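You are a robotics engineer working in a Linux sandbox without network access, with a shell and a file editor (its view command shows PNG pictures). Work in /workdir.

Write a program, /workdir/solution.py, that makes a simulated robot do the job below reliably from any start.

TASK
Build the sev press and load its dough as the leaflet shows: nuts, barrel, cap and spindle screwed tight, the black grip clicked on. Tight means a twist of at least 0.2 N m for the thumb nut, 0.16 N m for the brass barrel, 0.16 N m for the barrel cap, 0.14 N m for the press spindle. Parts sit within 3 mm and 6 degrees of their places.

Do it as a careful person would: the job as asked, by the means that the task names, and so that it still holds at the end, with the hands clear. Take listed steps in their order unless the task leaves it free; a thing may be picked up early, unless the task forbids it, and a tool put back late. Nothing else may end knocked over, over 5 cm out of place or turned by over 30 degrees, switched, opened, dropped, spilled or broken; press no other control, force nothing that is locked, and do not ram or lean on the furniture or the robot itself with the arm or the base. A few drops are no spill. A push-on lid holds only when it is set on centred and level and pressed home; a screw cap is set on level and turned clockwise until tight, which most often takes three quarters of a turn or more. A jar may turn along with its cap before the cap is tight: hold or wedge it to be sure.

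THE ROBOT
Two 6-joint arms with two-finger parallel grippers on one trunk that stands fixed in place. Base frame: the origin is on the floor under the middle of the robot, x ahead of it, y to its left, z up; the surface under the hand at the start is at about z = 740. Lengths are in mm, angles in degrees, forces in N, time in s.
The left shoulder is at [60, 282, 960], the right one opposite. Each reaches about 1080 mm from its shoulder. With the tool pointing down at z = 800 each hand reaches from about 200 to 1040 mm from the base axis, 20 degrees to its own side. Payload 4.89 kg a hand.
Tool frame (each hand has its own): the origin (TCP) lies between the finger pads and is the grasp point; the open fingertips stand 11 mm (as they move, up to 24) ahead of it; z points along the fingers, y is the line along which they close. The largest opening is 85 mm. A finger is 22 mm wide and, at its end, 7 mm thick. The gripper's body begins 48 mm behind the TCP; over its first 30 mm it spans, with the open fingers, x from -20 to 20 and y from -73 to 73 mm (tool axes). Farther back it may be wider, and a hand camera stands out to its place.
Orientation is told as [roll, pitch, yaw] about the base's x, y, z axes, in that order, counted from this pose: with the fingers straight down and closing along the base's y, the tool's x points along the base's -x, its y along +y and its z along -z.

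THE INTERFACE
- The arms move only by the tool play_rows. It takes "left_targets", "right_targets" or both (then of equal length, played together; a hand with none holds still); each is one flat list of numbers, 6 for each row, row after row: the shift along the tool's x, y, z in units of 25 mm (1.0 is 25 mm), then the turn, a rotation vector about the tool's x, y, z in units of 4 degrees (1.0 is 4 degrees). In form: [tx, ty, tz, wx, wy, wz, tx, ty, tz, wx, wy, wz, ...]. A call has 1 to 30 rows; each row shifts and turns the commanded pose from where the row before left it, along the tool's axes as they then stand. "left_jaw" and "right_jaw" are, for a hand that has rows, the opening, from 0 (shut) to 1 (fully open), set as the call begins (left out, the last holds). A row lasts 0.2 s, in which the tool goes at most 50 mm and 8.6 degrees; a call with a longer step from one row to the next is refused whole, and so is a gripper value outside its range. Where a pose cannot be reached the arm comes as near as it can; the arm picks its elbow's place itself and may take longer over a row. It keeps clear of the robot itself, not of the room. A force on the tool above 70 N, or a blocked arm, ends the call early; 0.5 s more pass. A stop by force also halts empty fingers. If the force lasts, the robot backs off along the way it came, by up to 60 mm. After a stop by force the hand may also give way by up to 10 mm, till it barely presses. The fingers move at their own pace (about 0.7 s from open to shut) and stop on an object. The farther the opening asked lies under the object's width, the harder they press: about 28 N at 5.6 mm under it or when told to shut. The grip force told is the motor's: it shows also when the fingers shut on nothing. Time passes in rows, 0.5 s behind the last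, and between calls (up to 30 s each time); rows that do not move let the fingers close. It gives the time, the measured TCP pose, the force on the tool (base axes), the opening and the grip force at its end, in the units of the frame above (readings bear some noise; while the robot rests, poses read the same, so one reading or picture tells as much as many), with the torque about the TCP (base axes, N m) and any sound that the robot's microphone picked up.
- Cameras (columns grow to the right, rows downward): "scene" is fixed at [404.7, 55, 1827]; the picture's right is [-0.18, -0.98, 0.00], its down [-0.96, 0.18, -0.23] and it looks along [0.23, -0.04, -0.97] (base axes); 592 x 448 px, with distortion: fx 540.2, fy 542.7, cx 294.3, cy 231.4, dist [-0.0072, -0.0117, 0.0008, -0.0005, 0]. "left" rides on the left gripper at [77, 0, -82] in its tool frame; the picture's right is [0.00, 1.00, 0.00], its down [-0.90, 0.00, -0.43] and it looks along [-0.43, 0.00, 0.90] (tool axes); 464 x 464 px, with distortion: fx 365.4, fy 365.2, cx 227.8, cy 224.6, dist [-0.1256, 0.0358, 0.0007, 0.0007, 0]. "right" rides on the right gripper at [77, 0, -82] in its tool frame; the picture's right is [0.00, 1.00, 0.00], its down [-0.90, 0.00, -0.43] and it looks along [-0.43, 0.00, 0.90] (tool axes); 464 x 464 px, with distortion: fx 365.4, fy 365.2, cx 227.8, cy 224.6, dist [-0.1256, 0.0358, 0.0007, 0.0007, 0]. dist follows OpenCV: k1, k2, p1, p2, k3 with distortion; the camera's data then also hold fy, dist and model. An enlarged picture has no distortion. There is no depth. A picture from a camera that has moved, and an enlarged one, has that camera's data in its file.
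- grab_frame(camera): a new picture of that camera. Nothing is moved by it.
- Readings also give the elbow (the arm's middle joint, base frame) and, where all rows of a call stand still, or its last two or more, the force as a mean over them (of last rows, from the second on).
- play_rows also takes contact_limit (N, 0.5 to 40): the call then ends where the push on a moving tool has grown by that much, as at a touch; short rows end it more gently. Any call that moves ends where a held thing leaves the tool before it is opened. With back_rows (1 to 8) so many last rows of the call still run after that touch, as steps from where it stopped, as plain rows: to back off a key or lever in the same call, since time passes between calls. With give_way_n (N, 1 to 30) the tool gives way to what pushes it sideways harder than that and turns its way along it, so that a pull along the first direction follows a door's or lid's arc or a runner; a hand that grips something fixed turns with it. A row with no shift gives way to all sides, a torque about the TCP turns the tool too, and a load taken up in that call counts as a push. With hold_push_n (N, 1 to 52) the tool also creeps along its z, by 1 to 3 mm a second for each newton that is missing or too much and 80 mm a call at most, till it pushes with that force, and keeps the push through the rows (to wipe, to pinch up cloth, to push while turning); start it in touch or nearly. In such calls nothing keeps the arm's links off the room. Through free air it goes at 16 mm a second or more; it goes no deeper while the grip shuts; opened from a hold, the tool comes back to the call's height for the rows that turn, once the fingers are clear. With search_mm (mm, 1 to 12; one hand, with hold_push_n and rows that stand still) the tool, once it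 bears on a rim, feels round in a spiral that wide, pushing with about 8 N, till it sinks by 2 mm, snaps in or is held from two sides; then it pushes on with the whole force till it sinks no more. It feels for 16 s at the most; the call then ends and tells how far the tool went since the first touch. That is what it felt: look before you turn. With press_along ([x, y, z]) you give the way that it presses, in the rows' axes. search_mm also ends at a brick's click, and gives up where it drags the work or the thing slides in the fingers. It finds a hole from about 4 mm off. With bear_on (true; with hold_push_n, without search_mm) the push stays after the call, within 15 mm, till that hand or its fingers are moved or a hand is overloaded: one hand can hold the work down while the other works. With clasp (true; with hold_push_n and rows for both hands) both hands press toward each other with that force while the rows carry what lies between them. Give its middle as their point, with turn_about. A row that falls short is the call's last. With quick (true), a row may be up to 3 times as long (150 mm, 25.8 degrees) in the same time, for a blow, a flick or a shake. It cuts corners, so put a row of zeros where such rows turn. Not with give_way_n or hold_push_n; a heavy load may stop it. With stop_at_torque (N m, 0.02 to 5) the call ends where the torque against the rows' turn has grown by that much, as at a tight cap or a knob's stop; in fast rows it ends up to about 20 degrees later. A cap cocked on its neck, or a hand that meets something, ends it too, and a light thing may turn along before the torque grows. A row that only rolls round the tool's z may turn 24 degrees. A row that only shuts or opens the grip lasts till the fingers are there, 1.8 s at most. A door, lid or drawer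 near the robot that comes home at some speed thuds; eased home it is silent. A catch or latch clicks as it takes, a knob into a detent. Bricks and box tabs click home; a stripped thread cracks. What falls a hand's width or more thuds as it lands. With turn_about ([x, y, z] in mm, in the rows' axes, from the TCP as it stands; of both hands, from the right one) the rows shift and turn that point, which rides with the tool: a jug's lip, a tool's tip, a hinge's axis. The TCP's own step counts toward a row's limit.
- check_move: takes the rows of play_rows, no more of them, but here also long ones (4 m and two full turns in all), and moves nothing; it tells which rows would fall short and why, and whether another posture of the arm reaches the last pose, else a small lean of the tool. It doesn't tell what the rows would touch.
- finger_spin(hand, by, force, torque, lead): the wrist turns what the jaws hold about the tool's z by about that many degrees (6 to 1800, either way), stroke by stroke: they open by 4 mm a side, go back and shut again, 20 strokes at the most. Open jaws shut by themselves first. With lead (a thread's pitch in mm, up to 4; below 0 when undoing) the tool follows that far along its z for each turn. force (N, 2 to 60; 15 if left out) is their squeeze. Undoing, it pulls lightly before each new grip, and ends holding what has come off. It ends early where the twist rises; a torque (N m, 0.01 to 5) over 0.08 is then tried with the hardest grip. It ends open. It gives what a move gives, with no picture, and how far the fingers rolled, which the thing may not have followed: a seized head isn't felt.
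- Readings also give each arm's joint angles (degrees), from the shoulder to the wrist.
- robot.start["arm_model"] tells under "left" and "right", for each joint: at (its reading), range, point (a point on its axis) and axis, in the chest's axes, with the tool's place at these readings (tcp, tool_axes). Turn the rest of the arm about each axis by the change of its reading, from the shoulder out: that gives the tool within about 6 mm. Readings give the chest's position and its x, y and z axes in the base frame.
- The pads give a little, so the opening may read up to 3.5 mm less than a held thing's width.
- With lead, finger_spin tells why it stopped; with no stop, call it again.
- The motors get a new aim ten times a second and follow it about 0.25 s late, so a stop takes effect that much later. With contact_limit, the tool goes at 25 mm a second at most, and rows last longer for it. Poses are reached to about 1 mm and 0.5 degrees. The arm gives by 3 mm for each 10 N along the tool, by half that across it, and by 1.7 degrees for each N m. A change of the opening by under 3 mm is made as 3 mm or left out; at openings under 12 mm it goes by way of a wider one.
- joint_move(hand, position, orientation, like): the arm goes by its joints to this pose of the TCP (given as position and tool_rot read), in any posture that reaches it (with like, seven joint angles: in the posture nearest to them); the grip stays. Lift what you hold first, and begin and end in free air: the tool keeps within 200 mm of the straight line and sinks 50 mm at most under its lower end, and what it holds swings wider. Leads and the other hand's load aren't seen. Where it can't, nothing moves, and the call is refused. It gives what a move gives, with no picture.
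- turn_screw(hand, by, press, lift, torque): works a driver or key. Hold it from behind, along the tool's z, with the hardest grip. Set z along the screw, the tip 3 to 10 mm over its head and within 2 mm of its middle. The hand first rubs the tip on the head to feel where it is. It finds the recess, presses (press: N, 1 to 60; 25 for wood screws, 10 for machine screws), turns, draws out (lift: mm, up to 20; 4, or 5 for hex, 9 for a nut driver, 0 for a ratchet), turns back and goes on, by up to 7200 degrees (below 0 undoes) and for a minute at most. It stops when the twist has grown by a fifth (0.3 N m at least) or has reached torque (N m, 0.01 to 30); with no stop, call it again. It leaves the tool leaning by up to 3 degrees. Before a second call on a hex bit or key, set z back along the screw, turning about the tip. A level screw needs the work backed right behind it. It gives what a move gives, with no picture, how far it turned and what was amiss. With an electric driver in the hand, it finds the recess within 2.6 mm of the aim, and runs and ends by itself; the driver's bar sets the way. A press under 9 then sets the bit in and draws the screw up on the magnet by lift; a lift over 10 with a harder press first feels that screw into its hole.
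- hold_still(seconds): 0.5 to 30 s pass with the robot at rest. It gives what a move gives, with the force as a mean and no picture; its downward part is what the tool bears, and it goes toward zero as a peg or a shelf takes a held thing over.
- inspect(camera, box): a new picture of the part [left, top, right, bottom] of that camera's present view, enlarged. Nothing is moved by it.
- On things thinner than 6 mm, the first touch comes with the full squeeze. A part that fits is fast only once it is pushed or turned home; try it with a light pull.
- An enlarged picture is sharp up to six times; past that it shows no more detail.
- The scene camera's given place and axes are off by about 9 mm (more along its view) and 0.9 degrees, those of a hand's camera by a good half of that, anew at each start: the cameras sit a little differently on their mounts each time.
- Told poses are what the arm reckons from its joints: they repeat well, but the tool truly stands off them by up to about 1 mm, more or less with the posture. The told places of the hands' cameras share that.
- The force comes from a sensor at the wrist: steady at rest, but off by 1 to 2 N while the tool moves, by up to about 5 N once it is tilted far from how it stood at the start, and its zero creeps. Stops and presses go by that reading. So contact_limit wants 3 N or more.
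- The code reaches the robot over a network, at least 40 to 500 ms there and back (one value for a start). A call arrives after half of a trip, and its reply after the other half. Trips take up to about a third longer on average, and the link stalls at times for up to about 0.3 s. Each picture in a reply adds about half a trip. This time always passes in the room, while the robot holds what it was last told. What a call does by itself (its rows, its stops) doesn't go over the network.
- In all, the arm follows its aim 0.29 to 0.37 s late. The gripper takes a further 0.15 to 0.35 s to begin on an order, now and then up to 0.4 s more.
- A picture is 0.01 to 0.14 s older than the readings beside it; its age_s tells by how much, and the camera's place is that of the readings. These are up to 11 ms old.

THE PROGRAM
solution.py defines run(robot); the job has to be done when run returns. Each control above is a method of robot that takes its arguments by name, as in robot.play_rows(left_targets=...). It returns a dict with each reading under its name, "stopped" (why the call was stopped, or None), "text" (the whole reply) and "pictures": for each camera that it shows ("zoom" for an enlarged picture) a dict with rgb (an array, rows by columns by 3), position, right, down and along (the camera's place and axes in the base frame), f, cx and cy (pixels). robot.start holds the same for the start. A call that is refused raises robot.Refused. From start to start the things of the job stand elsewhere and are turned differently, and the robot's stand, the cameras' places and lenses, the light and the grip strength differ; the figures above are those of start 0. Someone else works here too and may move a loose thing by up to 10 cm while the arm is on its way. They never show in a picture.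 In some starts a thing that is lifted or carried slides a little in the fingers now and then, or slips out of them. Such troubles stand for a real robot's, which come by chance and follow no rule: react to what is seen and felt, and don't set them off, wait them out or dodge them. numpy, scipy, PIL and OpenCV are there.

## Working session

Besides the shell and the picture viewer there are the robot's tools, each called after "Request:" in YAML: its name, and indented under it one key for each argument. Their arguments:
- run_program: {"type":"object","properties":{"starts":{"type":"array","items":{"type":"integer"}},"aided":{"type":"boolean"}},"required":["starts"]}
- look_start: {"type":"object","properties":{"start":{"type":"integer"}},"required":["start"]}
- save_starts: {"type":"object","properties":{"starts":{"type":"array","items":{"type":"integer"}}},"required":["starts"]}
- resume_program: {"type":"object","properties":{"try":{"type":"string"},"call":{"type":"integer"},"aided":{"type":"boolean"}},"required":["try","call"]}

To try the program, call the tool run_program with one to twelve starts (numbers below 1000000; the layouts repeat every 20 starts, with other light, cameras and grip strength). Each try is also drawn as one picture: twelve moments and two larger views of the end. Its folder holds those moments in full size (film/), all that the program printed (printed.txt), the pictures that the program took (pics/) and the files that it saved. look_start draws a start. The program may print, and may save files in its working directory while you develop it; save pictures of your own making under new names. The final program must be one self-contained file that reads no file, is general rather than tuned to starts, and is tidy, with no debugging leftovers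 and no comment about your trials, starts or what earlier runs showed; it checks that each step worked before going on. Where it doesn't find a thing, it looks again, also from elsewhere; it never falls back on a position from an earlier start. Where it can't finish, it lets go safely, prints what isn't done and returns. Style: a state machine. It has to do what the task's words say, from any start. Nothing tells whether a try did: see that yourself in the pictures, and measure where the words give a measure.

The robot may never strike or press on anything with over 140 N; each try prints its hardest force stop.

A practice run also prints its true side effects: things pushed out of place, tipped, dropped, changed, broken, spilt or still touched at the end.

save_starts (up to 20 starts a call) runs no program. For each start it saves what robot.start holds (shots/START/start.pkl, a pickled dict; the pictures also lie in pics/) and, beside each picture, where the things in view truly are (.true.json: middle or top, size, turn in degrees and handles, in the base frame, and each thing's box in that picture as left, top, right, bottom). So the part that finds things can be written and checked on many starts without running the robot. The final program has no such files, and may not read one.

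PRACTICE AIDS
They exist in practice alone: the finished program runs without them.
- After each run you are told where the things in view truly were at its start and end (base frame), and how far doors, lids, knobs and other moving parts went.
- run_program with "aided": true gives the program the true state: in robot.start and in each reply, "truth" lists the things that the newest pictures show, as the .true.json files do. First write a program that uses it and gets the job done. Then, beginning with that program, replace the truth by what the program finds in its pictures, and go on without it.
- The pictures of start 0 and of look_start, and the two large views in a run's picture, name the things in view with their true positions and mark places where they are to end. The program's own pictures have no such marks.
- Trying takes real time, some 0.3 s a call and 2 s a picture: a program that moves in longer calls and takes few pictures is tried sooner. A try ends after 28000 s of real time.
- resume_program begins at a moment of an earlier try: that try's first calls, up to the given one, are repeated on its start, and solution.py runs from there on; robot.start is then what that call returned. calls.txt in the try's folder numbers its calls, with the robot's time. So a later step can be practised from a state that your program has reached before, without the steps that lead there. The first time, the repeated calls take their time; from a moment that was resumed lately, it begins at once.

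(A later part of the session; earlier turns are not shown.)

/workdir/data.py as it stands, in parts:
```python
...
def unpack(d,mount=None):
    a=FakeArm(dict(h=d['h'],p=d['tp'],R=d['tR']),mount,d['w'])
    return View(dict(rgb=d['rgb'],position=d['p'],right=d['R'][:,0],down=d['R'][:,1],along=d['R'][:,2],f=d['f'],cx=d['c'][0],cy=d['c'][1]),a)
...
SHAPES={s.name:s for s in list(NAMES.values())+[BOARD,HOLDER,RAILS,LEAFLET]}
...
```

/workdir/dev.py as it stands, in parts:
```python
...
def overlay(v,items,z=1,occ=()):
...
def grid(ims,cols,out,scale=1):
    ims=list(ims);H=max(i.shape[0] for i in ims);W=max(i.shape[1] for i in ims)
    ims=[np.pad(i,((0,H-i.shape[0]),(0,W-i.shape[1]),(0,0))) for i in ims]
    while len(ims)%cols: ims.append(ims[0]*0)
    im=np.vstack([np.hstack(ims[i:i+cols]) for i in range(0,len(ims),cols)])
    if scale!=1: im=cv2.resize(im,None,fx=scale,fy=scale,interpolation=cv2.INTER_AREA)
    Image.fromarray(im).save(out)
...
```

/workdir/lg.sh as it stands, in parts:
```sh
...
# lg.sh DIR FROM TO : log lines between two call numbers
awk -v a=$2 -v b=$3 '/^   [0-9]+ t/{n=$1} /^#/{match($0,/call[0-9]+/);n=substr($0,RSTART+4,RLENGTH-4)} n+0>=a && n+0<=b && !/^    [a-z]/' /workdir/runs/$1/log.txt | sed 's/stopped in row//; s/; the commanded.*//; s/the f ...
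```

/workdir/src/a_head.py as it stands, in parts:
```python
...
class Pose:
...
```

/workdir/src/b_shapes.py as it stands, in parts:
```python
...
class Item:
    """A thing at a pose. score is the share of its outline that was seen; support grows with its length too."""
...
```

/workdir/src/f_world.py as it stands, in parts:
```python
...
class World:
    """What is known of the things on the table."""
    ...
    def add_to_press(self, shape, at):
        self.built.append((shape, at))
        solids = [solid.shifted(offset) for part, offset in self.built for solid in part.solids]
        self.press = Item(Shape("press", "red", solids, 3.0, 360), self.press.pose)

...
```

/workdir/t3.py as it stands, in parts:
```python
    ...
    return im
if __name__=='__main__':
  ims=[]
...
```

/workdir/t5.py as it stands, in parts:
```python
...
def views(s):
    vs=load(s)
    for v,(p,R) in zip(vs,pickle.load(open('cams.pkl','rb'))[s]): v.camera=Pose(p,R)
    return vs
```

```bash
cd /workdir && for s in 0 2 6 15; do echo "== $s"; awk '/^# pick dough/{p=1} /^# (next_step|survey) dough/{p=0} p' runs/014_start$s/log.txt | sed 's/stopped in row//; s/; the commanded.*//; s/, /,/g; s/ r\[[^]]*\]//; s/ T\[[^]]*\]//' | cut -c1-170; done
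```

```text
== 0
# pick dough roll call469 t982.7
  > grasp tool0 lean0 Band(width=38,height=30,depth=6) pad[ 0.   0.  16.7] open52
   470 t988.2 r n1 jaw=52 p[721.7,-236.2,831.7] F[-0.5,0.5,0.7] w52.0 g0.2   
  > pick.fit v[467,469,471] dough roll sc0.69 su110 p[721.3,-236.0,750.2] tilt0.1 yaw23.2 TRUE [721.0,-237.0,768.0] tilt0 z[749.0,787.0]
  > pick.fit v[471] dough roll sc0.56 su35 p[721.3,-236.0,750.5] tilt0.1 yaw23.2 TRUE [721.0,-237.0,768.0] tilt0 z[749.0,787.0]
   472 t992.4 r n11 contact=4 p[721.0,-236.0,797.0] F[-0.5,0.3,0.8] w52.0 g0.0   
   473 t994.8 r n1 jaw=35 p[721.1,-236.0,796.9] F[-0.5,0.4,0.7] w35.5 g0.5 STOP  1 (right hand): the held thing left the tool
  SETBACK the fingers did not close on it
# recover dough roll call473 t994.8
   474 t996.6 r n1 jaw=47.5 p[721.0,-236.0,796.9] F[-0.5,0.6,0.6] w47.5 g0.1   
   475 t1000.0 r n11 contact=10 p[721.1,-236.1,832.0] F[-0.8,0.3,0.5] w47.5 g0.0   
# pick dough roll call505 t1054.3
  > grasp tool2 lean0 Band(width=38,height=30,depth=6) pad[ 0.   0.  16.7] open52
   506 t1058.8 r n1 jaw=52 p[718.6,-234.7,831.3] F[-0.4,0.8,1.2] w52.4 g0.0   
  > pick.fit v[503,505,507] dough roll sc0.54 su67 p[722.1,-235.8,750.0] tilt2.9 yaw167.8 TRUE [720.0,-237.0,768.0] tilt0 z[749.0,787.0]
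  > pick.fit v[507] dough roll sc0.42 su22 p[721.9,-236.2,749.7] tilt3.0 yaw167.8 TRUE [720.0,-237.0,768.0] tilt0 z[749.0,787.0]
   508 t1062.9 r n11 contact=4 p[720.9,-235.3,796.7] F[-0.6,0.8,1.5] w52.4 g0.0   
   509 t1064.4 r n1  p[719.9,-235.2,796.9] F[-0.5,0.6,1.3] w52.4 g0.0   
   510 t1066.6 r n1 jaw=35 p[720.0,-235.3,797.2] F[-0.1,0.9,2.5] w35.2 g2.4   
   511 t1068.6 r n4  p[719.2,-235.2,824.2] F[-0.3,0.9,0.3] w35.2 g2.3   
# fit_part dough roll call511 t1068.6
   512 t1072.7 r n12  p[741.7,37.7,952.1] F[-0.3,0.1,0.0] w35.2 g2.3   
  > see_load.fit v[513] dough roll sc0.28 su6 p[741.8,37.7,905.0] tilt0.3 yaw-172.2 TRUE [742.0,37.0,923.0] tilt3 z[903.0,942.0]
  > see_load.best_fit v[513] dough roll sc0.64 su38 p[734.1,39.3,898.7] tilt3.8 yaw-172.2 TRUE [742.0,37.0,923.0] tilt3 z[903.0,942.0]
  > see_press.best_fit v[514,513] press sc0.76 su626 p[743.6,37.6,741.9] tilt0.1 yaw7.5 TRUE [744.0,36.0,774.0] tilt0 z[740.0,808.0]
  > see_seat.fit v[513] brass barrel sc0.75 su111 p[743.2,37.3,804.9] tilt0.0 yaw7.5 TRUE [743.0,36.0,836.0] tilt0 z[803.0,868.0]
   515 t1076.8 r n2  p[746.9,35.8,930.4] F[-0.4,1.0,0.8] w35.2 g1.7   
   516 t1078.3 r n1  p[748.2,35.6,930.3] F[-0.3,0.9,0.9] w35.2 g2.1   
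   517 t1079.7 r n1  p[746.9,36.0,930.3] F[-0.4,0.9,1.2] w35.2 g1.9   
   518 t1081.9 r n5 contact=4 p[747.4,35.9,921.2] F[-0.2,1.1,1.1] w35.2 g1.9   
   519 t1083.9 r n9 contact=4 p[746.8,36.5,911.1] F[-0.3,0.9,0.8] w34.8 g2.3 STOP  5 (right hand): the force on the tool changed by as much as was asked
   520 t1085.8 r n7 contact=4 p[746.2,36.3,904.3] F[-0.1,0.6,0.5] w34.8 g2.1 STOP  5 (right hand): the force on the tool changed by as much as was asked
   521 t1088.0 r n5 contact=4 p[748.1,36.0,895.6] F[-0.5,1.1,1.0] w35.2 g2.1   
   522 t1089.8 r n1 jaw=44.2 p[748.1,35.9,895.7] F[-0.4,1.0,1.4] w43.9 g0.0   
   523 t1091.6 r n3  p[745.5,36.1,930.1] F[-0.1,0.7,0.8] w43.9 g0.0   
# check dough roll call523 t1091.6
   524 t1093.9 r n2 jaw=85 p[684.1,44.7,931.2] F[-0.3,0.7,0.7] w85.2 g0.1   
  > see_press.best_fit v[526] press sc0.76 su257 p[743.5,37.4,741.8] tilt0.1 yaw7.5 TRUE [743.0,36.0,774.0] tilt0 z[740.0,808.0]
  > check.best_fit v[525] dough roll sc0.47 su20 p[743.1,36.9,809.6] tilt1.4 yaw7.5 TRUE [744.0,35.0,824.0] tilt0 z[805.0,843.0]
   527 t1098.3 r n6 jaw=85 p[761.8,94.3,930.8] F[-0.4,1.1,0.6] w85.2 g0.1   
  > see_press.best_fit v[529] press sc0.74 su253 p[743.5,37.7,741.9] tilt0.1 yaw7.5 TRUE [743.0,36.0,774.0] tilt0 z[740.0,808.0]
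  > check.best_fit v[528] dough roll sc0.47 su20 p[743.0,37.2,810.6] tilt2.0 yaw7.5 TRUE [744.0,35.0,824.0] tilt0 z[805.0,843.0]
   530 t1102.5 r n6 jaw=85 p[796.7,9.2,930.7] F[-0.5,1.2,0.9] w85.2 g0.1   
  > see_press.best_fit v[532] press sc0.75 su283 p[743.6,37.5,741.9] tilt0.0 yaw7.6 TRUE [743.0,36.0,774.0] tilt0 z[740.0,808.0]
  > check.best_fit v[531] dough roll sc0.51 su29 p[743.4,36.4,805.1] tilt1.0 yaw7.6 TRUE [744.0,35.0,824.0] tilt0 z[805.0,843.0]
== 2
# pick dough roll call406 t676.5
  > grasp tool0 lean0 Band(width=38,height=30,depth=6) pad[ 0.   0.  16.7] open52
   407 t679.1 r n1 jaw=52 p[608.6,-246.9,831.3] F[-0.5,-1.0,0.9] w52.0 g0.1   
  > pick.fit v[404,406,408] dough roll sc0.76 su123 p[608.4,-247.3,749.0] tilt0.3 yaw37.1 TRUE [609.0,-247.0,768.0] tilt0 z[749.0,787.0]
  > pick.fit v[408] dough roll sc0.58 su37 p[608.2,-247.2,749.2] tilt0.4 yaw37.1 TRUE [609.0,-247.0,768.0] tilt0 z[749.0,787.0]
   409 t682.4 r n11 contact=4 p[608.6,-247.3,795.2] F[-0.5,-0.2,-0.3] w52.0 g0.0   
   410 t683.4 r n1  p[608.6,-247.3,795.3] F[-0.6,0.2,-0.3] w52.0 g0.0   
   411 t684.8 r n1 jaw=35 p[608.7,-247.2,795.6] F[0.3,-0.5,0.7] w36.0 g1.3   
   412 t686.4 r n4  p[608.2,-247.0,823.2] F[-0.7,0.0,-0.6] w36.0 g1.9   
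# fit_part dough roll call412 t686.4
   413 t690.9 r n16  p[636.5,151.2,950.5] F[-0.4,-0.3,-1.1] w36.0 g1.8   
  > see_load.fit v[414] dough roll sc0.31 su7 p[636.8,151.1,904.1] tilt0.7 yaw63.0 TRUE [637.0,152.0,923.0] tilt1 z[904.0,942.0]
  > see_load.best_fit v[414] dough roll sc0.56 su31 p[636.8,156.5,899.7] tilt2.5 yaw63.0 TRUE [637.0,152.0,923.0] tilt1 z[904.0,942.0]
  > see_press.best_fit v[415,414] press sc0.66 su468 p[636.8,151.6,740.0] tilt0.1 yaw32.9 TRUE [638.0,152.0,774.0] tilt0 z[740.0,808.0]
  > see_seat.fit v[414] brass barrel sc0.65 su91 p[636.6,151.9,803.0] tilt0.0 yaw32.9 TRUE [637.0,153.0,835.0] tilt0 z[803.0,868.0]
   416 t693.8 r n2  p[636.5,149.4,926.0] F[0.3,0.2,-0.6] w36.0 g1.4   
   417 t694.8 r n1  p[636.9,148.6,925.3] F[0.1,-0.2,-0.7] w36.0 g1.3   
   418 t696.6 r n5 contact=4 p[637.0,148.8,916.4] F[0.4,0.1,-1.0] w36.0 g1.4   
   419 t698.3 r n8 contact=4 p[637.2,149.3,905.4] F[-0.5,-0.2,-0.8] w36.0 g1.5 STOP  5 (right hand): the force on the tool changed by as much as was asked
   420 t700.3 r n6 contact=4 p[636.8,148.3,892.9] F[0.1,0.3,-0.6] w36.0 g1.2   
   421 t701.7 r n1 jaw=45 p[636.8,148.3,892.9] F[0.1,0.2,-0.2] w44.8 g0.0   
   422 t703.2 r n3  p[637.1,150.2,927.8] F[0.1,-0.6,0.0] w44.8 g0.0   
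# check dough roll call422 t703.2
   423 t705.1 r n2 jaw=85 p[633.4,210.8,929.0] F[0.0,-1.0,-0.7] w84.8 g0.0   
  > see_press.best_fit v[425] press sc0.64 su195 p[636.5,151.6,739.8] tilt0.0 yaw32.9 TRUE [638.0,152.0,774.0] tilt0 z[740.0,808.0]
  > check.best_fit v[424] dough roll sc0.73 su50 p[636.3,152.5,804.9] tilt1.1 yaw32.9 TRUE [637.0,154.0,824.0] tilt0 z[805.0,843.0]
== 6
# pick dough roll call378 t619.6
  > grasp None
  > grasp tool0 lean0 Band(width=38,height=30,depth=6) pad[ 0.   0.  16.7] open52
   379 t622.1 r n1 jaw=52 p[775.4,-255.2,830.5] F[0.1,0.4,-0.3] w51.9 g0.0   
  > pick.fit v[376,378,380] dough roll sc0.71 su111 p[775.5,-255.8,749.4] tilt0.1 yaw47.9 TRUE [775.0,-256.0,768.0] tilt0 z[749.0,787.0]
  > pick.fit v[380] dough roll sc0.46 su27 p[775.7,-256.0,749.7] tilt0.1 yaw47.9 TRUE [775.0,-256.0,768.0] tilt0 z[749.0,787.0]
   381 t623.2 r n1  p[775.5,-256.3,831.7] F[-0.2,0.7,-0.2] w51.9 g0.0   
   382 t624.1 r n1  p[775.6,-255.0,830.5] F[-0.4,0.2,-0.2] w51.9 g0.0   
   383 t625.1 r n1  p[775.6,-256.0,831.8] F[0.0,0.6,-0.3] w51.9 g0.1   
   384 t628.0 r n11 contact=4 p[775.4,-255.5,795.6] F[0.0,0.7,-0.1] w51.9 g0.0   
   385 t628.9 r n1  p[775.7,-256.5,795.9] F[0.3,0.7,0.3] w51.9 g0.0   
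   386 t629.8 r n1  p[775.7,-255.7,795.9] F[0.1,0.4,0.2] w51.9 g0.0   
   387 t630.7 r n1  p[775.4,-255.3,796.9] F[0.2,0.4,-0.3] w51.9 g0.0   
   388 t632.8 r n1 jaw=35 p[775.4,-255.3,796.4] F[0.2,0.2,0.3] w36.0 g1.8 STOP  1 (right hand): the held thing left the tool
   389 t634.4 r n4  p[775.3,-255.6,824.0] F[-0.2,0.4,-1.2] w36.0 g1.4   
# set_down dough roll call389 t634.4
   390 t639.3 r n20  p[559.6,100.3,813.1] F[0.2,0.4,-0.5] w36.0 g1.5   
  > see_load.fit v[391] dough roll sc0.30 su8 p[559.7,100.2,765.8] tilt0.6 yaw74.9 TRUE [560.0,100.0,785.0] tilt0 z[766.0,804.0]
  > see_load.best_fit v[391] dough roll sc0.60 su34 p[559.5,106.1,761.1] tilt2.7 yaw74.9 TRUE [560.0,100.0,785.0] tilt0 z[766.0,804.0]
   392 t641.9 r n8 contact=4 p[560.1,100.6,791.4] F[-0.3,0.7,-0.5] w36.0 g1.8   
   393 t643.2 r n1 jaw=49 p[560.1,100.5,791.4] F[-0.2,0.6,0.2] w48.9 g0.2   
   394 t644.6 r n3  p[560.9,100.2,826.5] F[0.0,0.4,-0.9] w48.9 g0.0   
# locate dough roll call394 t644.6
   395 t648.9 r n17 jaw=85 p[452.7,-480.9,1070.1] F[-0.1,0.7,-0.3] w85.2 g0.0   
   396 t651.7 l n10 jaw=85 p[560.3,105.3,863.4] F[-0.1,0.0,-0.4] w85.2 g0.0   
   398 t653.8 l n6 jaw=85 p[559.6,105.2,863.8] F[-0.7,0.0,0.5] w85.2 g0.0   
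  > locate.recognise v[397,399] dough roll sc0.57 su54 p[560.6,98.9,779.5] tilt179.5 yaw-180.0 TRUE [561.0,99.0,759.0] tilt0 z[740.0,778.0]
# pick dough roll call399 t653.8
  > grasp tool0 lean0 Band(width=38,height=30,depth=6) pad[ 0.   0.  16.7] open52
   400 t657.6 l n2 jaw=52 p[561.3,98.8,823.5] F[-0.4,0.5,0.5] w51.9 g0.0   
  > pick.fit v[397,399,401] dough roll sc0.51 su66 p[560.6,99.1,741.1] tilt0.6 yaw-57.5 TRUE [561.0,99.0,759.0] tilt0 z[740.0,778.0]
  > pick.fit v[401] dough roll sc0.39 su21 p[560.8,98.9,741.0] tilt0.7 yaw-57.5 TRUE [561.0,99.0,759.0] tilt0 z[740.0,778.0]
   402 t658.7 l n1  p[561.2,99.0,822.5] F[-0.1,0.4,0.7] w51.9 g0.0   
   403 t661.6 l n11 contact=4 p[560.3,97.9,788.0] F[-0.3,0.8,0.4] w51.9 g0.1   
   404 t662.6 l n1  p[561.3,98.9,788.1] F[-1.0,0.0,0.2] w51.9 g0.0   
   405 t663.5 l n1  p[560.3,98.7,787.3] F[0.0,0.1,0.9] w51.9 g0.1   
   406 t664.4 l n1  p[561.1,98.5,787.2] F[-0.3,0.6,-0.1] w51.9 g0.1   
   407 t665.7 l n1 jaw=35 p[561.1,98.6,787.4] F[-0.7,0.4,0.8] w36.0 g1.6   
   408 t667.2 l n4  p[560.7,98.7,815.9] F[0.2,0.3,-1.4] w35.7 g1.0   
# fit_part dough roll call408 t667.2
   409 t670.5 l n11  p[740.6,141.5,950.2] F[-0.3,0.0,-0.4] w35.7 g1.3   
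  > see_load.fit v[410] dough roll sc0.20 su-4 p[740.4,141.7,904.0] tilt0.6 yaw-47.8 TRUE [740.0,142.0,922.0] tilt1 z[902.0,941.0]
  > see_load.best_fit v[410] dough roll sc0.54 su29 p[736.8,145.4,897.8] tilt1.7 yaw-47.8 TRUE [740.0,142.0,922.0] tilt1 z[902.0,941.0]
  > see_press.best_fit v[411,410] press sc0.69 su520 p[739.4,142.8,739.9] tilt0.1 yaw102.2 TRUE [739.0,142.0,774.0] tilt0 z[740.0,808.0]
  > see_seat.fit v[410] brass barrel sc0.73 su99 p[739.3,141.9,802.9] tilt0.0 yaw102.2 TRUE [739.0,142.0,836.0] tilt0 z[803.0,868.0]
   412 t672.9 l n2  p[742.2,138.3,926.5] F[-0.1,0.0,0.1] w35.7 g2.0   
   413 t673.8 l n1  p[742.2,138.4,926.7] F[0.1,0.4,0.1] w36.0 g1.5   
   414 t674.8 l n1  p[741.2,139.3,927.3] F[-0.3,0.6,-0.4] w35.7 g1.5   
   415 t676.5 l n5 contact=4 p[741.5,139.2,917.4] F[-0.4,0.0,0.0] w35.7 g1.2   
   416 t677.9 l n9 contact=4 p[742.6,139.5,901.4] F[-0.6,0.4,-0.2] w35.7 g1.6 STOP  5 (left hand): the held thing left the tool
   417 t679.6 l n5 contact=4 p[741.3,138.4,892.4] F[0.2,0.2,0.3] w35.7 g1.5   
   418 t680.9 l n1 jaw=44.7 p[741.2,138.4,892.4] F[0.4,0.4,0.9] w44.7 g0.0   
   419 t682.2 l n3  p[740.2,139.5,927.3] F[-0.4,0.1,-1.0] w44.7 g0.2   
# check dough roll call419 t682.2
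   420 t683.9 l n2 jaw=85 p[699.3,186.4,928.9] F[-0.1,0.4,0.1] w84.9 g0.1   
  > see_press.best_fit v[422] press sc0.70 su248 p[739.3,142.7,739.9] tilt0.0 yaw102.1 TRUE [739.0,142.0,774.0] tilt0 z[740.0,808.0]
  > check.best_fit v[421] dough roll sc0.68 su44 p[740.0,142.8,804.3] tilt1.4 yaw102.1 TRUE [740.0,143.0,824.0] tilt0 z[805.0,843.0]
== 15
# pick dough roll call415 t849.1
  > grasp tool0 lean0 Band(width=38,height=30,depth=6) pad[ 0.   0.  16.7] open52
   416 t853.1 r n1 jaw=52 p[752.2,-202.3,830.2] F[0.4,-0.6,0.2] w52.5 g0.1   
  > pick.fit v[413,415,417] dough roll sc0.67 su102 p[752.3,-202.7,749.0] tilt0.0 yaw38.9 TRUE [752.0,-204.0,768.0] tilt0 z[749.0,787.0]
  > pick.fit v[417] dough roll sc0.45 su25 p[752.3,-202.6,749.1] tilt0.2 yaw38.9 TRUE [752.0,-204.0,768.0] tilt0 z[749.0,787.0]
   418 t857.1 r n11 contact=4 p[752.3,-203.4,796.3] F[0.7,-0.6,-0.1] w52.5 g0.1   
   419 t858.3 r n1  p[752.3,-202.1,795.6] F[0.4,-0.5,0.3] w52.5 g0.1   
   420 t859.6 r n1  p[752.5,-203.1,795.6] F[0.1,-0.4,0.0] w52.5 g0.1   
   421 t862.1 r n1 jaw=35 p[752.4,-202.8,795.1] F[0.5,-0.7,0.0] w38.0 g0.2 STOP  1 (right hand): the held thing left the tool
   422 t863.7 r n1 jaw=35 p[752.3,-203.2,794.7] F[0.5,-1.1,0.1] w36.4 g0.1 STOP  1 (right hand): the held thing left the tool
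  SETBACK the fingers did not close on it
# recover dough roll call422 t863.7
   423 t865.1 r n1 jaw=48.4 p[752.3,-203.2,794.8] F[0.4,-0.7,0.3] w48.9 g0.1   
   424 t868.4 r n11 contact=10 p[752.2,-202.9,829.5] F[0.5,-0.2,-0.1] w48.9 g0.0   
# pick dough roll call454 t920.4
  > grasp tool0 lean0 Band(width=38,height=30,depth=6) pad[ 0.   0.  16.7] open52
   455 t924.4 r n2 jaw=52 p[752.7,-203.4,832.5] F[0.3,-0.5,0.2] w52.5 g0.0   
  > pick.fit v[452,454,456] dough roll sc0.56 su79 p[752.4,-202.6,750.4] tilt0.2 yaw-136.8 TRUE [752.0,-204.0,768.0] tilt0 z[749.0,787.0]
  > pick.fit v[456] dough roll sc0.51 su30 p[752.5,-202.7,749.9] tilt0.2 yaw-136.8 TRUE [752.0,-204.0,768.0] tilt0 z[749.0,787.0]
   457 t928.3 r n11 contact=4 p[752.7,-202.1,797.3] F[0.4,-0.7,0.3] w52.5 g0.0   
   458 t929.6 r n1  p[752.8,-203.1,797.3] F[0.4,-0.3,0.5] w52.5 g0.0   
   459 t932.0 r n1 jaw=35 p[752.6,-203.4,796.9] F[0.4,-0.3,-0.1] w35.6 g1.9   
   460 t933.8 r n4  p[752.2,-203.4,824.7] F[0.8,-0.8,-0.8] w35.6 g2.1   
# fit_part dough roll call460 t933.8
   461 t938.2 r n14  p[707.2,115.6,950.7] F[0.8,-0.5,-0.8] w35.6 g1.8   
  > see_load.fit v[462] dough roll sc0.21 su-2 p[706.8,115.6,903.7] tilt0.9 yaw-106.7 TRUE [707.0,115.0,922.0] tilt0 z[903.0,941.0]
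  > see_load.best_fit v[462] dough roll sc0.63 su38 p[701.4,116.4,897.9] tilt2.5 yaw-106.7 TRUE [707.0,115.0,922.0] tilt0 z[903.0,941.0]
  > see_press.best_fit v[463,462] press sc0.71 su582 p[708.2,115.8,740.1] tilt0.1 yaw28.1 TRUE [708.0,115.0,774.0] tilt0 z[740.0,808.0]
  > see_seat.fit v[462] brass barrel sc0.71 su102 p[708.5,115.8,803.1] tilt0.0 yaw28.1 TRUE [708.0,115.0,836.0] tilt0 z[803.0,868.0]
   464 t942.2 r n2  p[713.1,115.0,927.6] F[0.0,-0.5,-1.0] w35.6 g1.5   
   465 t943.5 r n1  p[711.8,115.1,927.8] F[0.4,-0.3,-0.8] w35.6 g1.3   
   466 t945.5 r n5 contact=4 p[711.8,115.0,919.0] F[0.6,-0.5,-0.8] w35.6 g2.1   
   467 t947.4 r n9 contact=4 p[711.6,115.2,911.2] F[0.6,-0.7,-1.1] w35.1 g1.4 STOP  5 (right hand): the force on the tool changed by as much as was asked
   468 t949.0 r n7 contact=4 p[711.2,115.5,907.4] F[0.7,-0.5,-0.9] w35.1 g1.8 STOP  3 (right hand): the force on the tool changed by as much as was asked
   469 t951.3 r n6 contact=4 p[712.4,114.1,892.7] F[0.5,-0.6,-0.3] w35.6 g1.8   
   470 t952.7 r n1 jaw=44.6 p[712.4,114.1,893.0] F[0.4,-0.6,0.0] w45.2 g0.1   
   471 t954.4 r n3  p[710.9,114.1,927.4] F[0.2,-0.6,-0.1] w45.2 g0.2   
# check dough roll call471 t954.4
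   472 t955.9 r n2 jaw=85 p[648.4,117.8,929.0] F[0.5,-0.4,-0.2] w85.3 g0.0   
  > see_press.best_fit v[474] press sc0.72 su237 p[708.0,115.8,740.3] tilt0.1 yaw28.2 TRUE [708.0,115.0,774.0] tilt0 z[740.0,808.0]
  > check.best_fit v[473] dough roll sc0.66 su31 p[708.5,115.9,804.5] tilt1.7 yaw28.2 TRUE [710.0,115.0,824.0] tilt0 z[805.0,843.0]
```

```bash
cd /workdir && awk '/^# pick press spindle/{p=1} /^# next_step press spindle/{p=0} p&&!/^    [a-z]/' runs/014_start15/log.txt | sed 's/stopped in row//; s/; the commanded.*//; s/, /,/g; s/the force on the tool changed by as much.*/touch/' | awk '/^# survey/{q=1} /^# locate/{q=0} !q' | cut -c1-250
```

```text
# pick press spindle call538 t1078.3
  > grasp tool39 lean30 Band(width=25.4,height=51.5,depth=5) pad[ 4.   0.  18.9] open39
   539 t1081.9 r n5 jaw=39.4 p[606.4,-102.2,805.6] r[-0.1,-38.7,83.3] F[-0.1,0.3,0.6] T[-0.05,-0.02,-0.06] w39.5 g0.0   
  > pick.fit v[536,538,540] press spindle sc0.59 su122 p[615.9,-24.0,743.2] tilt68.9 yaw-96.5 TRUE [612.0,-56.0,757.0] tilt69 z[730.0,783.0]
  > pick.fit v[540] press spindle sc0.19 su-3 p[615.9,-24.0,743.2] tilt68.9 yaw-96.5 TRUE [612.0,-56.0,757.0] tilt69 z[730.0,783.0]
# locate press spindle call540 t1081.9
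   541 t1085.1 r n7 jaw=85 p[612.8,-54.7,860.1] r[0.1,0.4,51.8] F[0.6,-0.4,-1.0] T[0.06,0.07,-0.02] w85.3 g0.1   
   543 t1088.0 r n6 jaw=85 p[612.5,-56.5,860.6] r[-0.4,-0.1,172.1] F[0.6,-0.5,-0.1] T[0.08,0.08,-0.02] w85.3 g0.1   
  > locate.recognise v[542,544] press spindle sc0.64 su120 p[615.4,-23.6,742.8] tilt68.9 yaw-117.3 TRUE [612.0,-56.0,757.0] tilt69 z[730.0,783.0]
# pick press spindle call544 t1088.0
  > grasp tool39 lean30 Band(width=25.4,height=51.5,depth=5) pad[ 4.   0.  18.9] open39
   545 t1092.5 r n9 jaw=39.4 p[606.6,-101.4,805.4] r[-0.3,-38.6,83.4] F[-0.4,0.3,0.8] T[-0.07,-0.06,-0.09] w39.3 g0.0   
  > pick.fit v[542,544,546] press spindle sc0.56 su104 p[615.3,-23.5,743.4] tilt69.2 yaw-96.3 TRUE [612.0,-56.0,757.0] tilt69 z[730.0,783.0]
  > pick.fit v[546] press spindle sc0.22 su-2 p[615.3,-23.5,743.5] tilt69.2 yaw-96.3 TRUE [612.0,-56.0,757.0] tilt69 z[730.0,783.0]
# locate press spindle call546 t1092.5
   547 t1096.4 r n10 jaw=85 p[611.3,-55.5,860.2] r[0.1,-0.1,-7.8] F[0.6,-0.3,-0.5] T[0.05,0.06,-0.04] w85.3 g0.0   
   549 t1099.3 r n6 jaw=85 p[612.4,-54.9,860.1] r[0.0,0.1,-128.4] F[0.5,-0.6,-0.3] T[0.08,0.05,-0.01] w85.3 g0.0   
  > locate.recognise v[548,550] press spindle sc0.56 su110 p[615.7,-24.5,742.7] tilt68.6 yaw-117.0 TRUE [612.0,-56.0,757.0] tilt69 z[730.0,783.0]
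# pick press spindle call550 t1099.3
  > grasp tool29 lean40 Band(width=25.4,height=51.5,depth=5) pad[ 0.   0.  18.9] open39
   551 t1103.5 r n6 jaw=39.4 p[607.1,-97.9,809.3] r[0.2,28.6,-96.3] F[-0.4,0.4,0.2] T[-0.02,-0.06,-0.08] w40.0 g0.1   
  > pick.fit v[548,550,552] press spindle sc0.58 su156 p[615.7,-24.4,742.4] tilt68.5 yaw-96.5 TRUE [612.0,-56.0,757.0] tilt69 z[730.0,783.0]
  > pick.fit v[552] press spindle sc0.59 su58 p[615.6,-24.1,742.0] tilt68.7 yaw-96.5 TRUE [612.0,-56.0,757.0] tilt69 z[730.0,783.0]
   553 t1105.4 r n1  p[608.0,-97.5,808.2] r[-0.4,28.3,-96.7] F[0.1,0.2,0.6] T[-0.04,-0.02,-0.02] w40.0 g0.2   
   554 t1108.7 r n11 contact=4 p[609.5,-81.0,777.9] r[0.1,28.6,-96.5] F[0.1,0.2,0.9] T[-0.07,0.0,-0.05] w40.0 g0.1   
   555 t1110.5 r n1 jaw=0 p[609.4,-81.0,778.0] r[0.1,28.6,-96.5] F[0.4,0.2,0.9] T[-0.05,0.0,-0.03] w25.2 g35.9   
   556 t1112.4 r n4  p[609.4,-80.8,806.3] r[0.1,28.5,-96.5] F[-0.4,0.2,-0.8] T[0.01,-0.06,-0.08] w25.2 g36.4   
# fit_part press spindle call556 t1112.4
   557 t1117.0 r n17  p[695.1,115.6,977.7] r[0.4,-40.0,-2.1] F[0.0,0.0,-1.5] T[0.02,-0.06,-0.02] w25.2 g35.1   
  > see_load.fit v[558] press spindle sc0.53 su51 p[707.5,116.0,912.2] tilt0.6 yaw-1.8 TRUE [706.0,115.0,946.0] tilt1 z[912.0,980.0]
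  > see_load.best_fit v[558] press spindle sc0.63 su61 p[709.0,116.0,912.1] tilt1.8 yaw-1.6 TRUE [706.0,115.0,946.0] tilt1 z[912.0,980.0]
  > see_press.best_fit v[559,558] press sc0.74 su217 p[707.5,115.9,740.2] tilt0.1 yaw27.8 TRUE [708.0,115.0,774.0] tilt0 z[740.0,808.0]
  > see_seat.fit v[558] barrel cap sc0.69 su84 p[708.1,116.0,861.7] tilt0.0 yaw27.8 TRUE [708.0,115.0,871.0] tilt0 z[861.0,881.0]
   560 t1120.6 r n2  p[691.6,115.0,954.9] r[0.1,-41.5,-1.9] F[0.2,-0.3,-1.2] T[0.04,-0.02,0.02] w25.2 g35.2   
   561 t1121.8 r n1  p[692.5,115.4,954.3] r[0.4,-41.9,-2.2] F[0.0,-0.2,-1.4] T[0.04,-0.05,0.0] w25.2 g36.1   
   562 t1123.0 r n1  p[692.2,116.5,955.3] r[0.4,-41.9,-2.2] F[0.7,-0.3,-1.7] T[0.04,-0.01,0.01] w25.2 g36.0   
   563 t1125.3 r n6 contact=4 p[691.5,116.0,946.6] r[0.4,-42.0,-2.2] F[0.4,-0.1,-0.2] T[0.03,-0.05,-0.01] w25.2 g35.8 STOP  6 (right hand): touch
# start_thread press spindle call563 t1125.3
   564 t1127.8 r n7 hold=3.5 p[695.9,126.9,946.4] r[0.0,-41.7,-46.9] F[-1.5,-1.9,3.8] T[-0.07,0.05,0.01] w25.2 g35.9   
   565 t1130.3 r n7 contact=5 p[696.3,127.3,947.2] r[0.0,-41.7,-46.9] F[0.6,-1.0,-2.4] T[-0.02,-0.05,0.03] w25.2 g35.9   
   566 t1131.9 r n1 jaw=35.2 p[696.3,127.3,947.5] r[0.0,-41.7,-46.4] F[0.4,-1.1,-1.3] T[0.02,-0.04,0.05] w35.1 g0.1  thud 
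   567 t1133.6 r n3  p[680.0,144.6,973.7] r[0.0,-41.7,-46.4] F[0.6,-0.6,-1.7] T[-0.05,-0.04,0.0] w35.1 g0.1   
# check press spindle call567 t1133.6
   568 t1135.8 r n6 jaw=85 p[707.8,116.1,1005.2] r[0.2,0.2,-60.5] F[0.1,-0.4,-0.4] T[0.05,-0.01,-0.02] w85.3 g0.0   
  > see_press.best_fit v[570] press sc0.71 su330 p[707.9,116.0,740.3] tilt0.0 yaw27.9 TRUE [708.0,115.0,774.0] tilt0 z[740.0,808.0]
  > check.best_fit v[569] press spindle sc0.17 su-22 p[707.8,115.9,875.1] tilt0.7 yaw27.9
   571 t1139.8 r n5 jaw=85 p[708.5,115.9,1003.2] r[-0.2,0.3,39.8] F[0.4,-0.3,0.0] T[0.04,0.06,-0.02] w85.3 g0.1   
  > see_press.best_fit v[573] press sc0.74 su343 p[707.7,115.4,740.2] tilt0.0 yaw28.0 TRUE [708.0,115.0,774.0] tilt0 z[740.0,808.0]
  > check.best_fit v[572] press spindle sc0.16 su-22 p[707.7,115.8,873.7] tilt1.6 yaw28.0
   574 t1143.7 r n5 jaw=85 p[708.7,114.9,1004.6] r[-0.3,-0.1,139.5] F[0.6,-0.2,-0.1] T[0.03,0.07,-0.03] w85.3 g0.1   
  > see_press.best_fit v[576] press sc0.72 su305 p[708.1,115.9,740.2] tilt0.1 yaw27.9 TRUE [708.0,115.0,774.0] tilt0 z[740.0,808.0]
  > check.best_fit v[575] press spindle sc0.22 su-12 p[708.9,116.4,874.0] tilt0.4 yaw27.9
# locate press spindle call576 t1143.7
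   577 t1150.1 r n16 jaw=85 p[448.5,-479.4,1070.8] r[0.0,-0.2,-0.3] F[-0.1,-0.3,-0.3] T[0.05,-0.03,-0.03] w85.3 g0.0   
   578 t1153.5 l n11 jaw=85 p[708.7,115.9,1005.4] r[0.0,0.1,-74.3] F[0.6,0.3,-0.6] T[-0.02,0.13,0.02] w84.8 g0.0   
   580 t1156.3 l n6 jaw=85 p[708.6,115.9,1004.5] r[0.1,0.1,45.7] F[0.0,-0.5,-0.7] T[0.08,0.05,0.01] w84.8 g0.1   
  > locate.recognise v[579,581] press spindle sc0.29 su9 p[703.1,88.3,860.0] tilt89.3 yaw9.0
  SETBACK it is not where it was seen
# recover press spindle call581 t1156.3
   582 t1162.3 l n1 jaw=85 p[708.6,115.9,1004.4] r[0.1,0.1,45.5] F[0.1,-0.1,-0.7] T[0.04,0.05,0.02] w84.8 g0.0   
# locate press spindle call607 t1194.9
   608 t1205.4 l n2 jaw=85 p[448.9,478.9,1071.0] r[-0.2,0.2,-0.1] F[0.1,0.6,-1.1] T[-0.07,0.05,0.02] w84.8 g0.1   
   609 t1208.1 r n8 jaw=85 p[660.2,18.7,882.9] r[0.3,0.1,55.8] F[-0.3,-0.3,0.0] T[0.04,-0.06,-0.02] w85.3 g0.0   
   611 t1211.0 r n6 jaw=85 p[660.6,18.3,884.2] r[0.0,0.3,176.1] F[0.4,-0.2,0.2] T[0.05,0.04,-0.01] w85.3 g0.1   
  > locate.recognise v[610,612] press spindle sc0.56 su107 p[694.2,22.4,744.1] tilt79.5 yaw155.1 TRUE [661.0,19.0,751.0] tilt79 z[728.0,773.0]
# pick press spindle call612 t1211.0
  > grasp tool30 lean50 Band(width=25.4,height=51.5,depth=5) pad[ 0.   0.  18.9] open39
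   613 t1216.0 r n4 jaw=39.4 p[617.4,17.5,800.8] r[0.1,29.3,-176.3] F[0.1,-0.4,-0.6] T[0.06,-0.03,0.02] w39.3 g0.0   
  > pick.fit v[610,612,614] press spindle sc0.50 su120 p[694.4,22.4,743.3] tilt80.3 yaw-176.1 TRUE [661.0,19.0,751.0] tilt79 z[728.0,773.0]
  > pick.fit v[614] press spindle sc0.46 su35 p[694.4,22.3,743.0] tilt81.0 yaw-176.1 TRUE [661.0,19.0,751.0] tilt79 z[728.0,773.0]
   615 t1217.9 r n1  p[615.6,17.8,798.4] r[0.1,30.4,-176.3] F[0.6,-0.1,-0.9] T[0.03,0.02,0.01] w39.3 g0.1   
   616 t1219.2 r n1  p[617.3,17.2,798.5] r[0.1,30.4,-176.3] F[0.0,-0.3,-0.6] T[0.05,-0.04,0.01] w39.3 g0.1   
   617 t1222.4 r n11 contact=4 p[633.9,18.8,768.3] r[-0.4,30.2,-176.5] F[-0.2,-0.4,-0.3] T[0.07,-0.04,0.03] w39.3 g0.1   
   618 t1224.0 r n1 jaw=0 p[633.8,18.8,768.2] r[-0.4,30.2,-176.5] F[0.1,-0.1,-0.2] T[0.06,0.0,0.03] w25.5 g35.8   
   619 t1225.8 r n4  p[633.8,18.6,796.4] r[-0.4,30.1,-176.5] F[-0.2,-0.5,-2.0] T[0.08,-0.1,0.02] w25.5 g36.1   
# fit_part press spindle call619 t1225.8
   620 t1230.0 r n15  p[703.5,102.1,974.1] r[-0.4,-49.7,73.2] F[-0.7,0.7,-0.5] T[-0.06,-0.08,-0.15] w25.5 g35.7   
  > see_load.fit v[621] press spindle sc0.49 su43 p[707.5,115.6,910.1] tilt0.6 yaw72.9 TRUE [708.0,114.0,944.0] tilt1 z[910.0,978.0]
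  > see_load.best_fit v[621] press spindle sc0.61 su54 p[708.2,118.9,910.3] tilt2.0 yaw72.2 TRUE [708.0,114.0,944.0] tilt1 z[910.0,978.0]
  > see_press.best_fit v[622,621] press sc0.70 su206 p[707.2,115.4,740.3] tilt0.1 yaw27.8 TRUE [708.0,115.0,774.0] tilt0 z[740.0,808.0]
  > see_seat.fit v[621] barrel cap sc0.62 su67 p[707.7,115.9,861.8] tilt0.0 yaw27.8 TRUE [708.0,115.0,871.0] tilt0 z[861.0,881.0]
   623 t1233.7 r n2  p[701.5,97.6,952.8] r[-1.1,-51.6,73.8] F[-0.4,1.4,-0.1] T[-0.16,-0.03,-0.15] w25.5 g35.5   
   624 t1236.2 r n6 contact=4 p[701.7,97.6,943.9] r[-1.6,-52.1,74.2] F[-0.6,1.9,1.3] T[-0.04,-0.05,-0.13] w25.5 g35.8 STOP  6 (right hand): touch
# start_thread press spindle call624 t1236.2
   625 t1238.7 r n7 hold=3.5 p[691.9,108.5,943.8] r[-1.7,-52.1,29.3] F[4.9,7.1,2.0] T[-0.07,-0.2,-0.06] w25.2 g36.1   
   626 t1241.2 r n7 contact=5 p[692.4,108.7,943.7] r[-1.5,-52.1,29.0] F[4.8,5.4,-1.5] T[0.13,-0.19,-0.04] w25.2 g35.3 STOP  7 (right hand): touch
   627 t1243.4 r n1 jaw=35.2 p[692.2,108.6,944.0] r[-1.2,-52.0,28.7] F[-0.3,0.6,-0.8] T[0.02,-0.12,-0.11] w35.1 g0.0   
   628 t1245.0 r n3  p[666.6,94.3,965.4] r[-1.2,-52.0,28.7] F[-0.2,0.5,-1.0] T[0.05,-0.1,-0.1] w35.1 g0.0   
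# check press spindle call628 t1245.0
   629 t1247.9 r n7 jaw=85 p[707.1,115.9,1004.2] r[-0.3,0.4,29.0] F[0.1,0.0,-0.2] T[0.0,0.0,-0.02] w85.3 g0.2   
  > see_press.best_fit v[631] press sc0.72 su316 p[707.1,115.6,740.4] tilt0.0 yaw28.2 TRUE [707.0,115.0,774.0] tilt0 z[740.0,808.0]
  > check.best_fit v[630] press spindle sc0.55 su46 p[707.8,116.1,879.5] tilt0.3 yaw28.2 TRUE [708.0,115.0,914.0] tilt0 z[880.0,948.0]
# screw press spindle call631 t1247.9
   632 t1252.4 r n8 jaw=37.4 p[707.5,116.7,985.4] r[-0.1,0.2,-166.6] F[0.1,0.1,0.0] T[0.01,0.01,-0.01] w37.2 g0.0   
   633 t1255.7 r n11 contact=4 p[707.8,116.2,949.9] r[-0.2,0.1,-166.8] F[0.3,0.0,-0.5] T[0.0,0.03,-0.01] w37.2 g0.1   
   634 t1257.5 r n1 jaw=0 p[707.7,115.4,950.4] r[0.0,-0.3,-166.8] F[0.6,-2.7,0.5] T[-0.02,0.05,-0.01] w26.0 g35.7   
   635 t1262.0 r n14 hold=3 stop=0.18 p[707.8,115.2,946.9] r[-0.1,-0.1,-132.8] F[0.7,-0.6,2.2] T[0.04,-0.01,0.02] w26.0 g36.2   
   636 t1263.6 r n1 jaw=35.4 p[707.7,115.4,945.6] r[-0.1,-0.1,-132.7] F[0.4,-0.4,-0.2] T[0.05,0.03,-0.01] w35.6 g0.1   
   637 t1267.7 r n15  p[707.7,116.4,946.6] r[-0.1,-0.2,-166.6] F[0.7,0.0,-0.7] T[0.0,0.08,0.0] w35.6 g0.0   
   638 t1269.3 r n1 jaw=0 p[707.7,115.4,946.9] r[0.0,-0.1,-166.6] F[0.5,-3.0,0.0] T[-0.02,0.0,-0.02] w26.0 g35.8   
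   639 t1274.0 r n14 hold=3 stop=0.18 p[707.9,115.8,943.4] r[0.0,-0.3,-132.5] F[-1.8,-4.5,2.2] T[0.02,0.1,0.02] w26.0 g35.2   
   640 t1275.9 r n1 jaw=35.4 p[707.8,115.6,943.4] r[0.0,-0.1,-132.6] F[0.1,-0.4,0.2] T[0.06,0.01,-0.01] w35.6 g0.1   
   641 t1280.0 r n15  p[707.8,117.0,941.8] r[0.0,0.0,-166.4] F[0.8,0.2,-0.5] T[-0.03,0.11,-0.03] w35.6 g0.1   
   642 t1281.3 r n1  p[707.1,116.3,942.7] r[0.0,0.0,-166.6] F[0.2,-0.4,-0.4] T[0.06,0.02,-0.03] w35.6 g0.0   
   643 t1282.9 r n1 jaw=0 p[707.3,115.6,943.1] r[0.1,0.0,-166.6] F[0.6,-2.9,-0.3] T[-0.03,0.07,-0.04] w25.5 g35.5   
   644 t1287.4 r n14 hold=3 stop=0.18 p[707.4,115.3,939.5] r[0.1,0.0,-133.0] F[2.1,-3.2,1.6] T[0.08,0.03,0.01] w25.5 g35.7   
   645 t1289.0 r n1 jaw=35.4 p[706.7,116.3,938.5] r[0.1,0.0,-132.5] F[0.6,-0.8,-0.7] T[0.12,0.07,-0.01] w35.1 g0.1   
   646 t1293.1 r n15  p[708.6,115.5,939.1] r[-0.1,0.0,-166.6] F[0.1,0.1,-0.8] T[-0.01,0.01,-0.01] w35.6 g0.1   
   647 t1294.3 r n1  p[706.8,115.9,939.0] r[-0.1,0.0,-166.8] F[0.6,0.0,-0.4] T[0.02,0.07,-0.01] w35.1 g0.1   
   648 t1295.5 r n1  p[707.9,116.7,939.1] r[-0.1,0.0,-166.3] F[0.3,-0.3,-0.4] T[0.05,0.01,-0.02] w35.1 g0.1   
   649 t1297.1 r n1 jaw=0 p[708.1,115.6,939.6] r[0.0,0.0,-166.3] F[-0.1,-2.9,0.0] T[-0.05,-0.04,-0.01] w25.2 g36.2   
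   650 t1301.2 r n14 hold=3 stop=0.18 p[707.1,116.5,936.7] r[0.0,0.0,-72.2] F[-0.3,0.2,0.2] T[0.02,0.03,-0.17] w25.2 g35.4 STOP  13 (right hand): the torque grew by the amount asked
   651 t1302.5 r n1  p[707.1,116.5,936.6] r[0.0,0.0,-78.5] F[0.4,-0.3,-0.5] T[0.06,-0.01,0.19] w25.2 g35.7   
   652 t1303.9 r n1  p[707.2,116.5,936.6] r[0.1,0.0,-82.6] F[1.0,0.0,-0.6] T[0.01,0.07,0.23] w25.2 g36.1   
   653 t1305.5 r n1 jaw=35.4 p[707.2,116.6,936.6] r[0.1,0.0,-83.1] F[0.3,-0.3,-0.3] T[0.05,0.02,-0.02] w35.1 g0.1   
   654 t1307.2 r n3  p[707.4,116.1,971.5] r[0.1,0.0,-83.1] F[0.1,-0.1,-0.7] T[0.02,0.0,-0.03] w35.1 g0.0   
# check press spindle call654 t1307.2
   655 t1309.1 r n1 jaw=85 p[707.4,116.3,1004.6] r[-0.2,-0.1,-83.1] F[-0.1,-0.7,-0.3] T[0.11,-0.01,-0.02] w85.3 g0.1   
  > see_press.best_fit v[657] press sc0.71 su319 p[707.4,116.0,740.2] tilt0.1 yaw28.1 TRUE [707.0,115.0,774.0] tilt0 z[740.0,808.0]
  > check.best_fit v[656] press spindle sc0.55 su47 p[707.6,116.3,866.0] tilt0.2 yaw28.1 TRUE [708.0,115.0,900.0] tilt0 z[866.0,934.0]
```

```bash
cd /workdir && cat > ov.py <<'EOF'
exec(open('data.py').read())
def load(run):
    V,F=pickle.load(open(f'runs/{run}/views.pkl','rb'));return V,F
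def view(run,n,V=None):
    V=V or load(run)[0];d=dict(V[n]);d['rgb']=np.array(Image.open(f'runs/{run}/pics/{n:03d}_zoom.png').convert('RGB'))
    v=unpack(d,d['mount']);v.truth=d['truth'];v.n=n;v.w=d['w'];return v
def press_of(f):
    w=World();w.press.pose=Pose(*f[8]) 
    for n,a in f[7][1:]: w.add_to_press(SHAPES[n],a)
    return w
def item_of(f):
    return Item(press_of(f).press.shape if f[3]=='press' else SHAPES[f[3]],Pose(f[4],f[5]),f[6])
def tag(im,t): cv2.putText(im,t,(4,14),0,.45,(255,255,0),1,cv2.LINE_AA);return im
if __name__=='__main__' and __import__('sys').argv[0]=='ov.py':
    import sys
    ims=[]
    for a in sys.argv[2:]:
        run,ns=a.split(':');V,F=load(run)
        for n in map(int,ns.split(',')):
            v=view(run,n,V);fs=[f for f in F if n in f[2] and f[3]!='press' or f[2][0]==n]
            for f in fs[-2:] or [None]:
                im=overlay(v,[item_of(f)] if f else [],1,press_of(f).fitted if f and f[0]=='check' else ())
                ims.append(tag(im,f'{run[4:]} {n} '+(f'{f[0]}.{f[1]} {f[6]:.2f}' if f else '')))
    grid(ims,int(sys.argv[1]),'v/a.png')
EOF
python ov.py 4 014_start2:408,414 014_start15:462,558,621,540 && python -c "
from PIL import Image;print(Image.open('/workdir/v/a.png').size)"
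```

```text
Traceback (most recent call last):
  File "/workdir/ov.py", line 20, in <module>
    v=view(run,n,V);fs=[f for f in F if n in f[2] and f[3]!='press' or f[2][0]==n]
  File "/workdir/ov.py", line 5, in view
    V=V or load(run)[0];d=dict(V[n]);d['rgb']=np.array(Image.open(f'runs/{run}/pics/{n:03d}_zoom.png').convert('RGB'))
                                                       ~~~~~~~~~~^^^^^^^^^^^^^^^^^^^^^^^^^^^^^^^^^^^^^
FileNotFoundError: [Errno 2] No such file or directory: 'runs/014_start2/pics/408_zoom.png'
```

```bash
cd /workdir && ls runs/014_start2/pics | grep png | tr '\n' ' ' ; grep -c inspect runs/014_start2/calls.txt; ls runs/014_start2; du -sh runs/014_start2; python -c "
from PIL import Image;print(Image.open('/workdir/runs/014_start2/pics/002_zoom.png').size)"
```

```text
000_left.png 000_right.png 000_scene.png 002_zoom.png 003_zoom.png 005_zoom.png 006_zoom.png 009_zoom.png 010_zoom.png 012_zoom.png 013_zoom.png 015_zoom.png 017_zoom.png 019_zoom.png 020_zoom.png 022_zoom.png 023_zoom.png 026_zoom.png 027_zoom.png 030_zoom.png 032_zoom.png 034_zoom.png 037_zoom.png 039_zoom.png 043_zoom.png 045_zoom.png 048_zoom.png 050_zoom.png 053_zoom.png 056_zoom.png 058_zoom.png 060_zoom.png 070_zoom.png 071_zoom.png 081_zoom.png 082_zoom.png 085_zoom.png 087_zoom.png 089_zoom.png 097_zoom.png 098_zoom.png 108_zoom.png 109_zoom.png 111_zoom.png 114_zoom.png 116_zoom.png 122_zoom.png 123_zoom.png 131_zoom.png 133_zoom.png 135_zoom.png 137_zoom.png 139_zoom.png 146_zoom.png 147_zoom.png 156_zoom.png 157_zoom.png 159_zoom.png 161_zoom.png 163_zoom.png 170_zoom.png 171_zoom.png 180_zoom.png 181_zoom.png 183_zoom.png 186_zoom.png 188_zoom.png 193_zoom.png 194_zoom.png 233_zoom.png 234_zoom.png 236_zoom.png 238_zoom.png 240_zoom.png 252_zoom.png 253_zoom.png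 294_zoom.png 295_zoom.png 297_zoom.png 299_zoom.png 301_zoom.png 306_zoom.png 307_zoom.png 342_zoom.png 343_zoom.png 346_zoom.png 348_zoom.png 351_zoom.png 359_zoom.png 360_zoom.png 368_zoom.png 369_zoom.png 372_zoom.png 374_zoom.png 376_zoom.png 378_zoom.png 380_zoom.png 384_zoom.png 385_zoom.png 387_zoom.png 388_zoom.png 390_zoom.png 391_zoom.png 393_zoom.png 394_zoom.png 396_zoom.png 397_zoom.png 400_zoom.png 401_zoom.png 403_zoom.png 404_zoom.png 406_zoom.png 407_zoom.png 410_zoom.png 412_zoom.png 414_zoom.png 422_zoom.png 423_zoom.png 446_zoom.png 447_zoom.png 449_zoom.png 451_zoom.png 453_zoom.png 460_zoom.png 461_zoom.png 470_zoom.png 471_zoom.png 473_zoom.png 475_zoom.png 477_zoom.png 482_zoom.png 483_zoom.png 491_zoom.png 492_zoom.png 494_zoom.png 496_zoom.png 498_zoom.png 504_zoom.png 505_zoom.png 526_zoom.png 527_zoom.png 529_zoom.png 531_zoom.png 533_zoom.png 540_zoom.png 541_zoom.png 570_zoom.png 571_zoom.png 573_zoom.png 575_zoom.png 577_zoom.png 586_zoom.png 587_zoom.png 607_zoom.png 608_zoom.png 152
calls.txt
film
film.png
log.txt
pics
printed.txt
solution.py
state101.pkl
state112.pkl
state122.pkl
state133.pkl
state143.pkl
state155.pkl
state164.pkl
state202.pkl
state217.pkl
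state258.pkl
state267.pkl
state303.pkl
state316.pkl
state328.pkl
state376.pkl
state402.pkl
state412.pkl
state425.pkl
state434.pkl
state445.pkl
state45.pkl
state455.pkl
state479.pkl
state489.pkl
state521.pkl
state533.pkl
state57.pkl
state69.pkl
state79.pkl
state92.pkl
views.pkl
75M	runs/014_start2
(464, 464)
```

```bash
cd /workdir && tail -3 runs/014_start2/calls.txt && python - <<'EOF'
s=open('ov.py').read()
s=s.replace("Image.open(f'runs/{run}/pics/{n:03d}_zoom.png')","Image.open(sorted(glob.glob(f'runs/{run}/pics/*_zoom.png'),key=lambda f:int(f.split('/')[-1].split('_')[0]))[sorted(V).index(n)-len(V)])")
open('ov.py','w').write(s)
EOF
python ov.py 4 014_start2:408,414 014_start15:462,558,621,540 && python -c "
from PIL import Image;print(Image.open('/workdir/v/a.png').size)"
```

```text
556 936.9 s inspect
557 937.1 s inspect
558 941.6 s play_rows
(1856, 1392)
```

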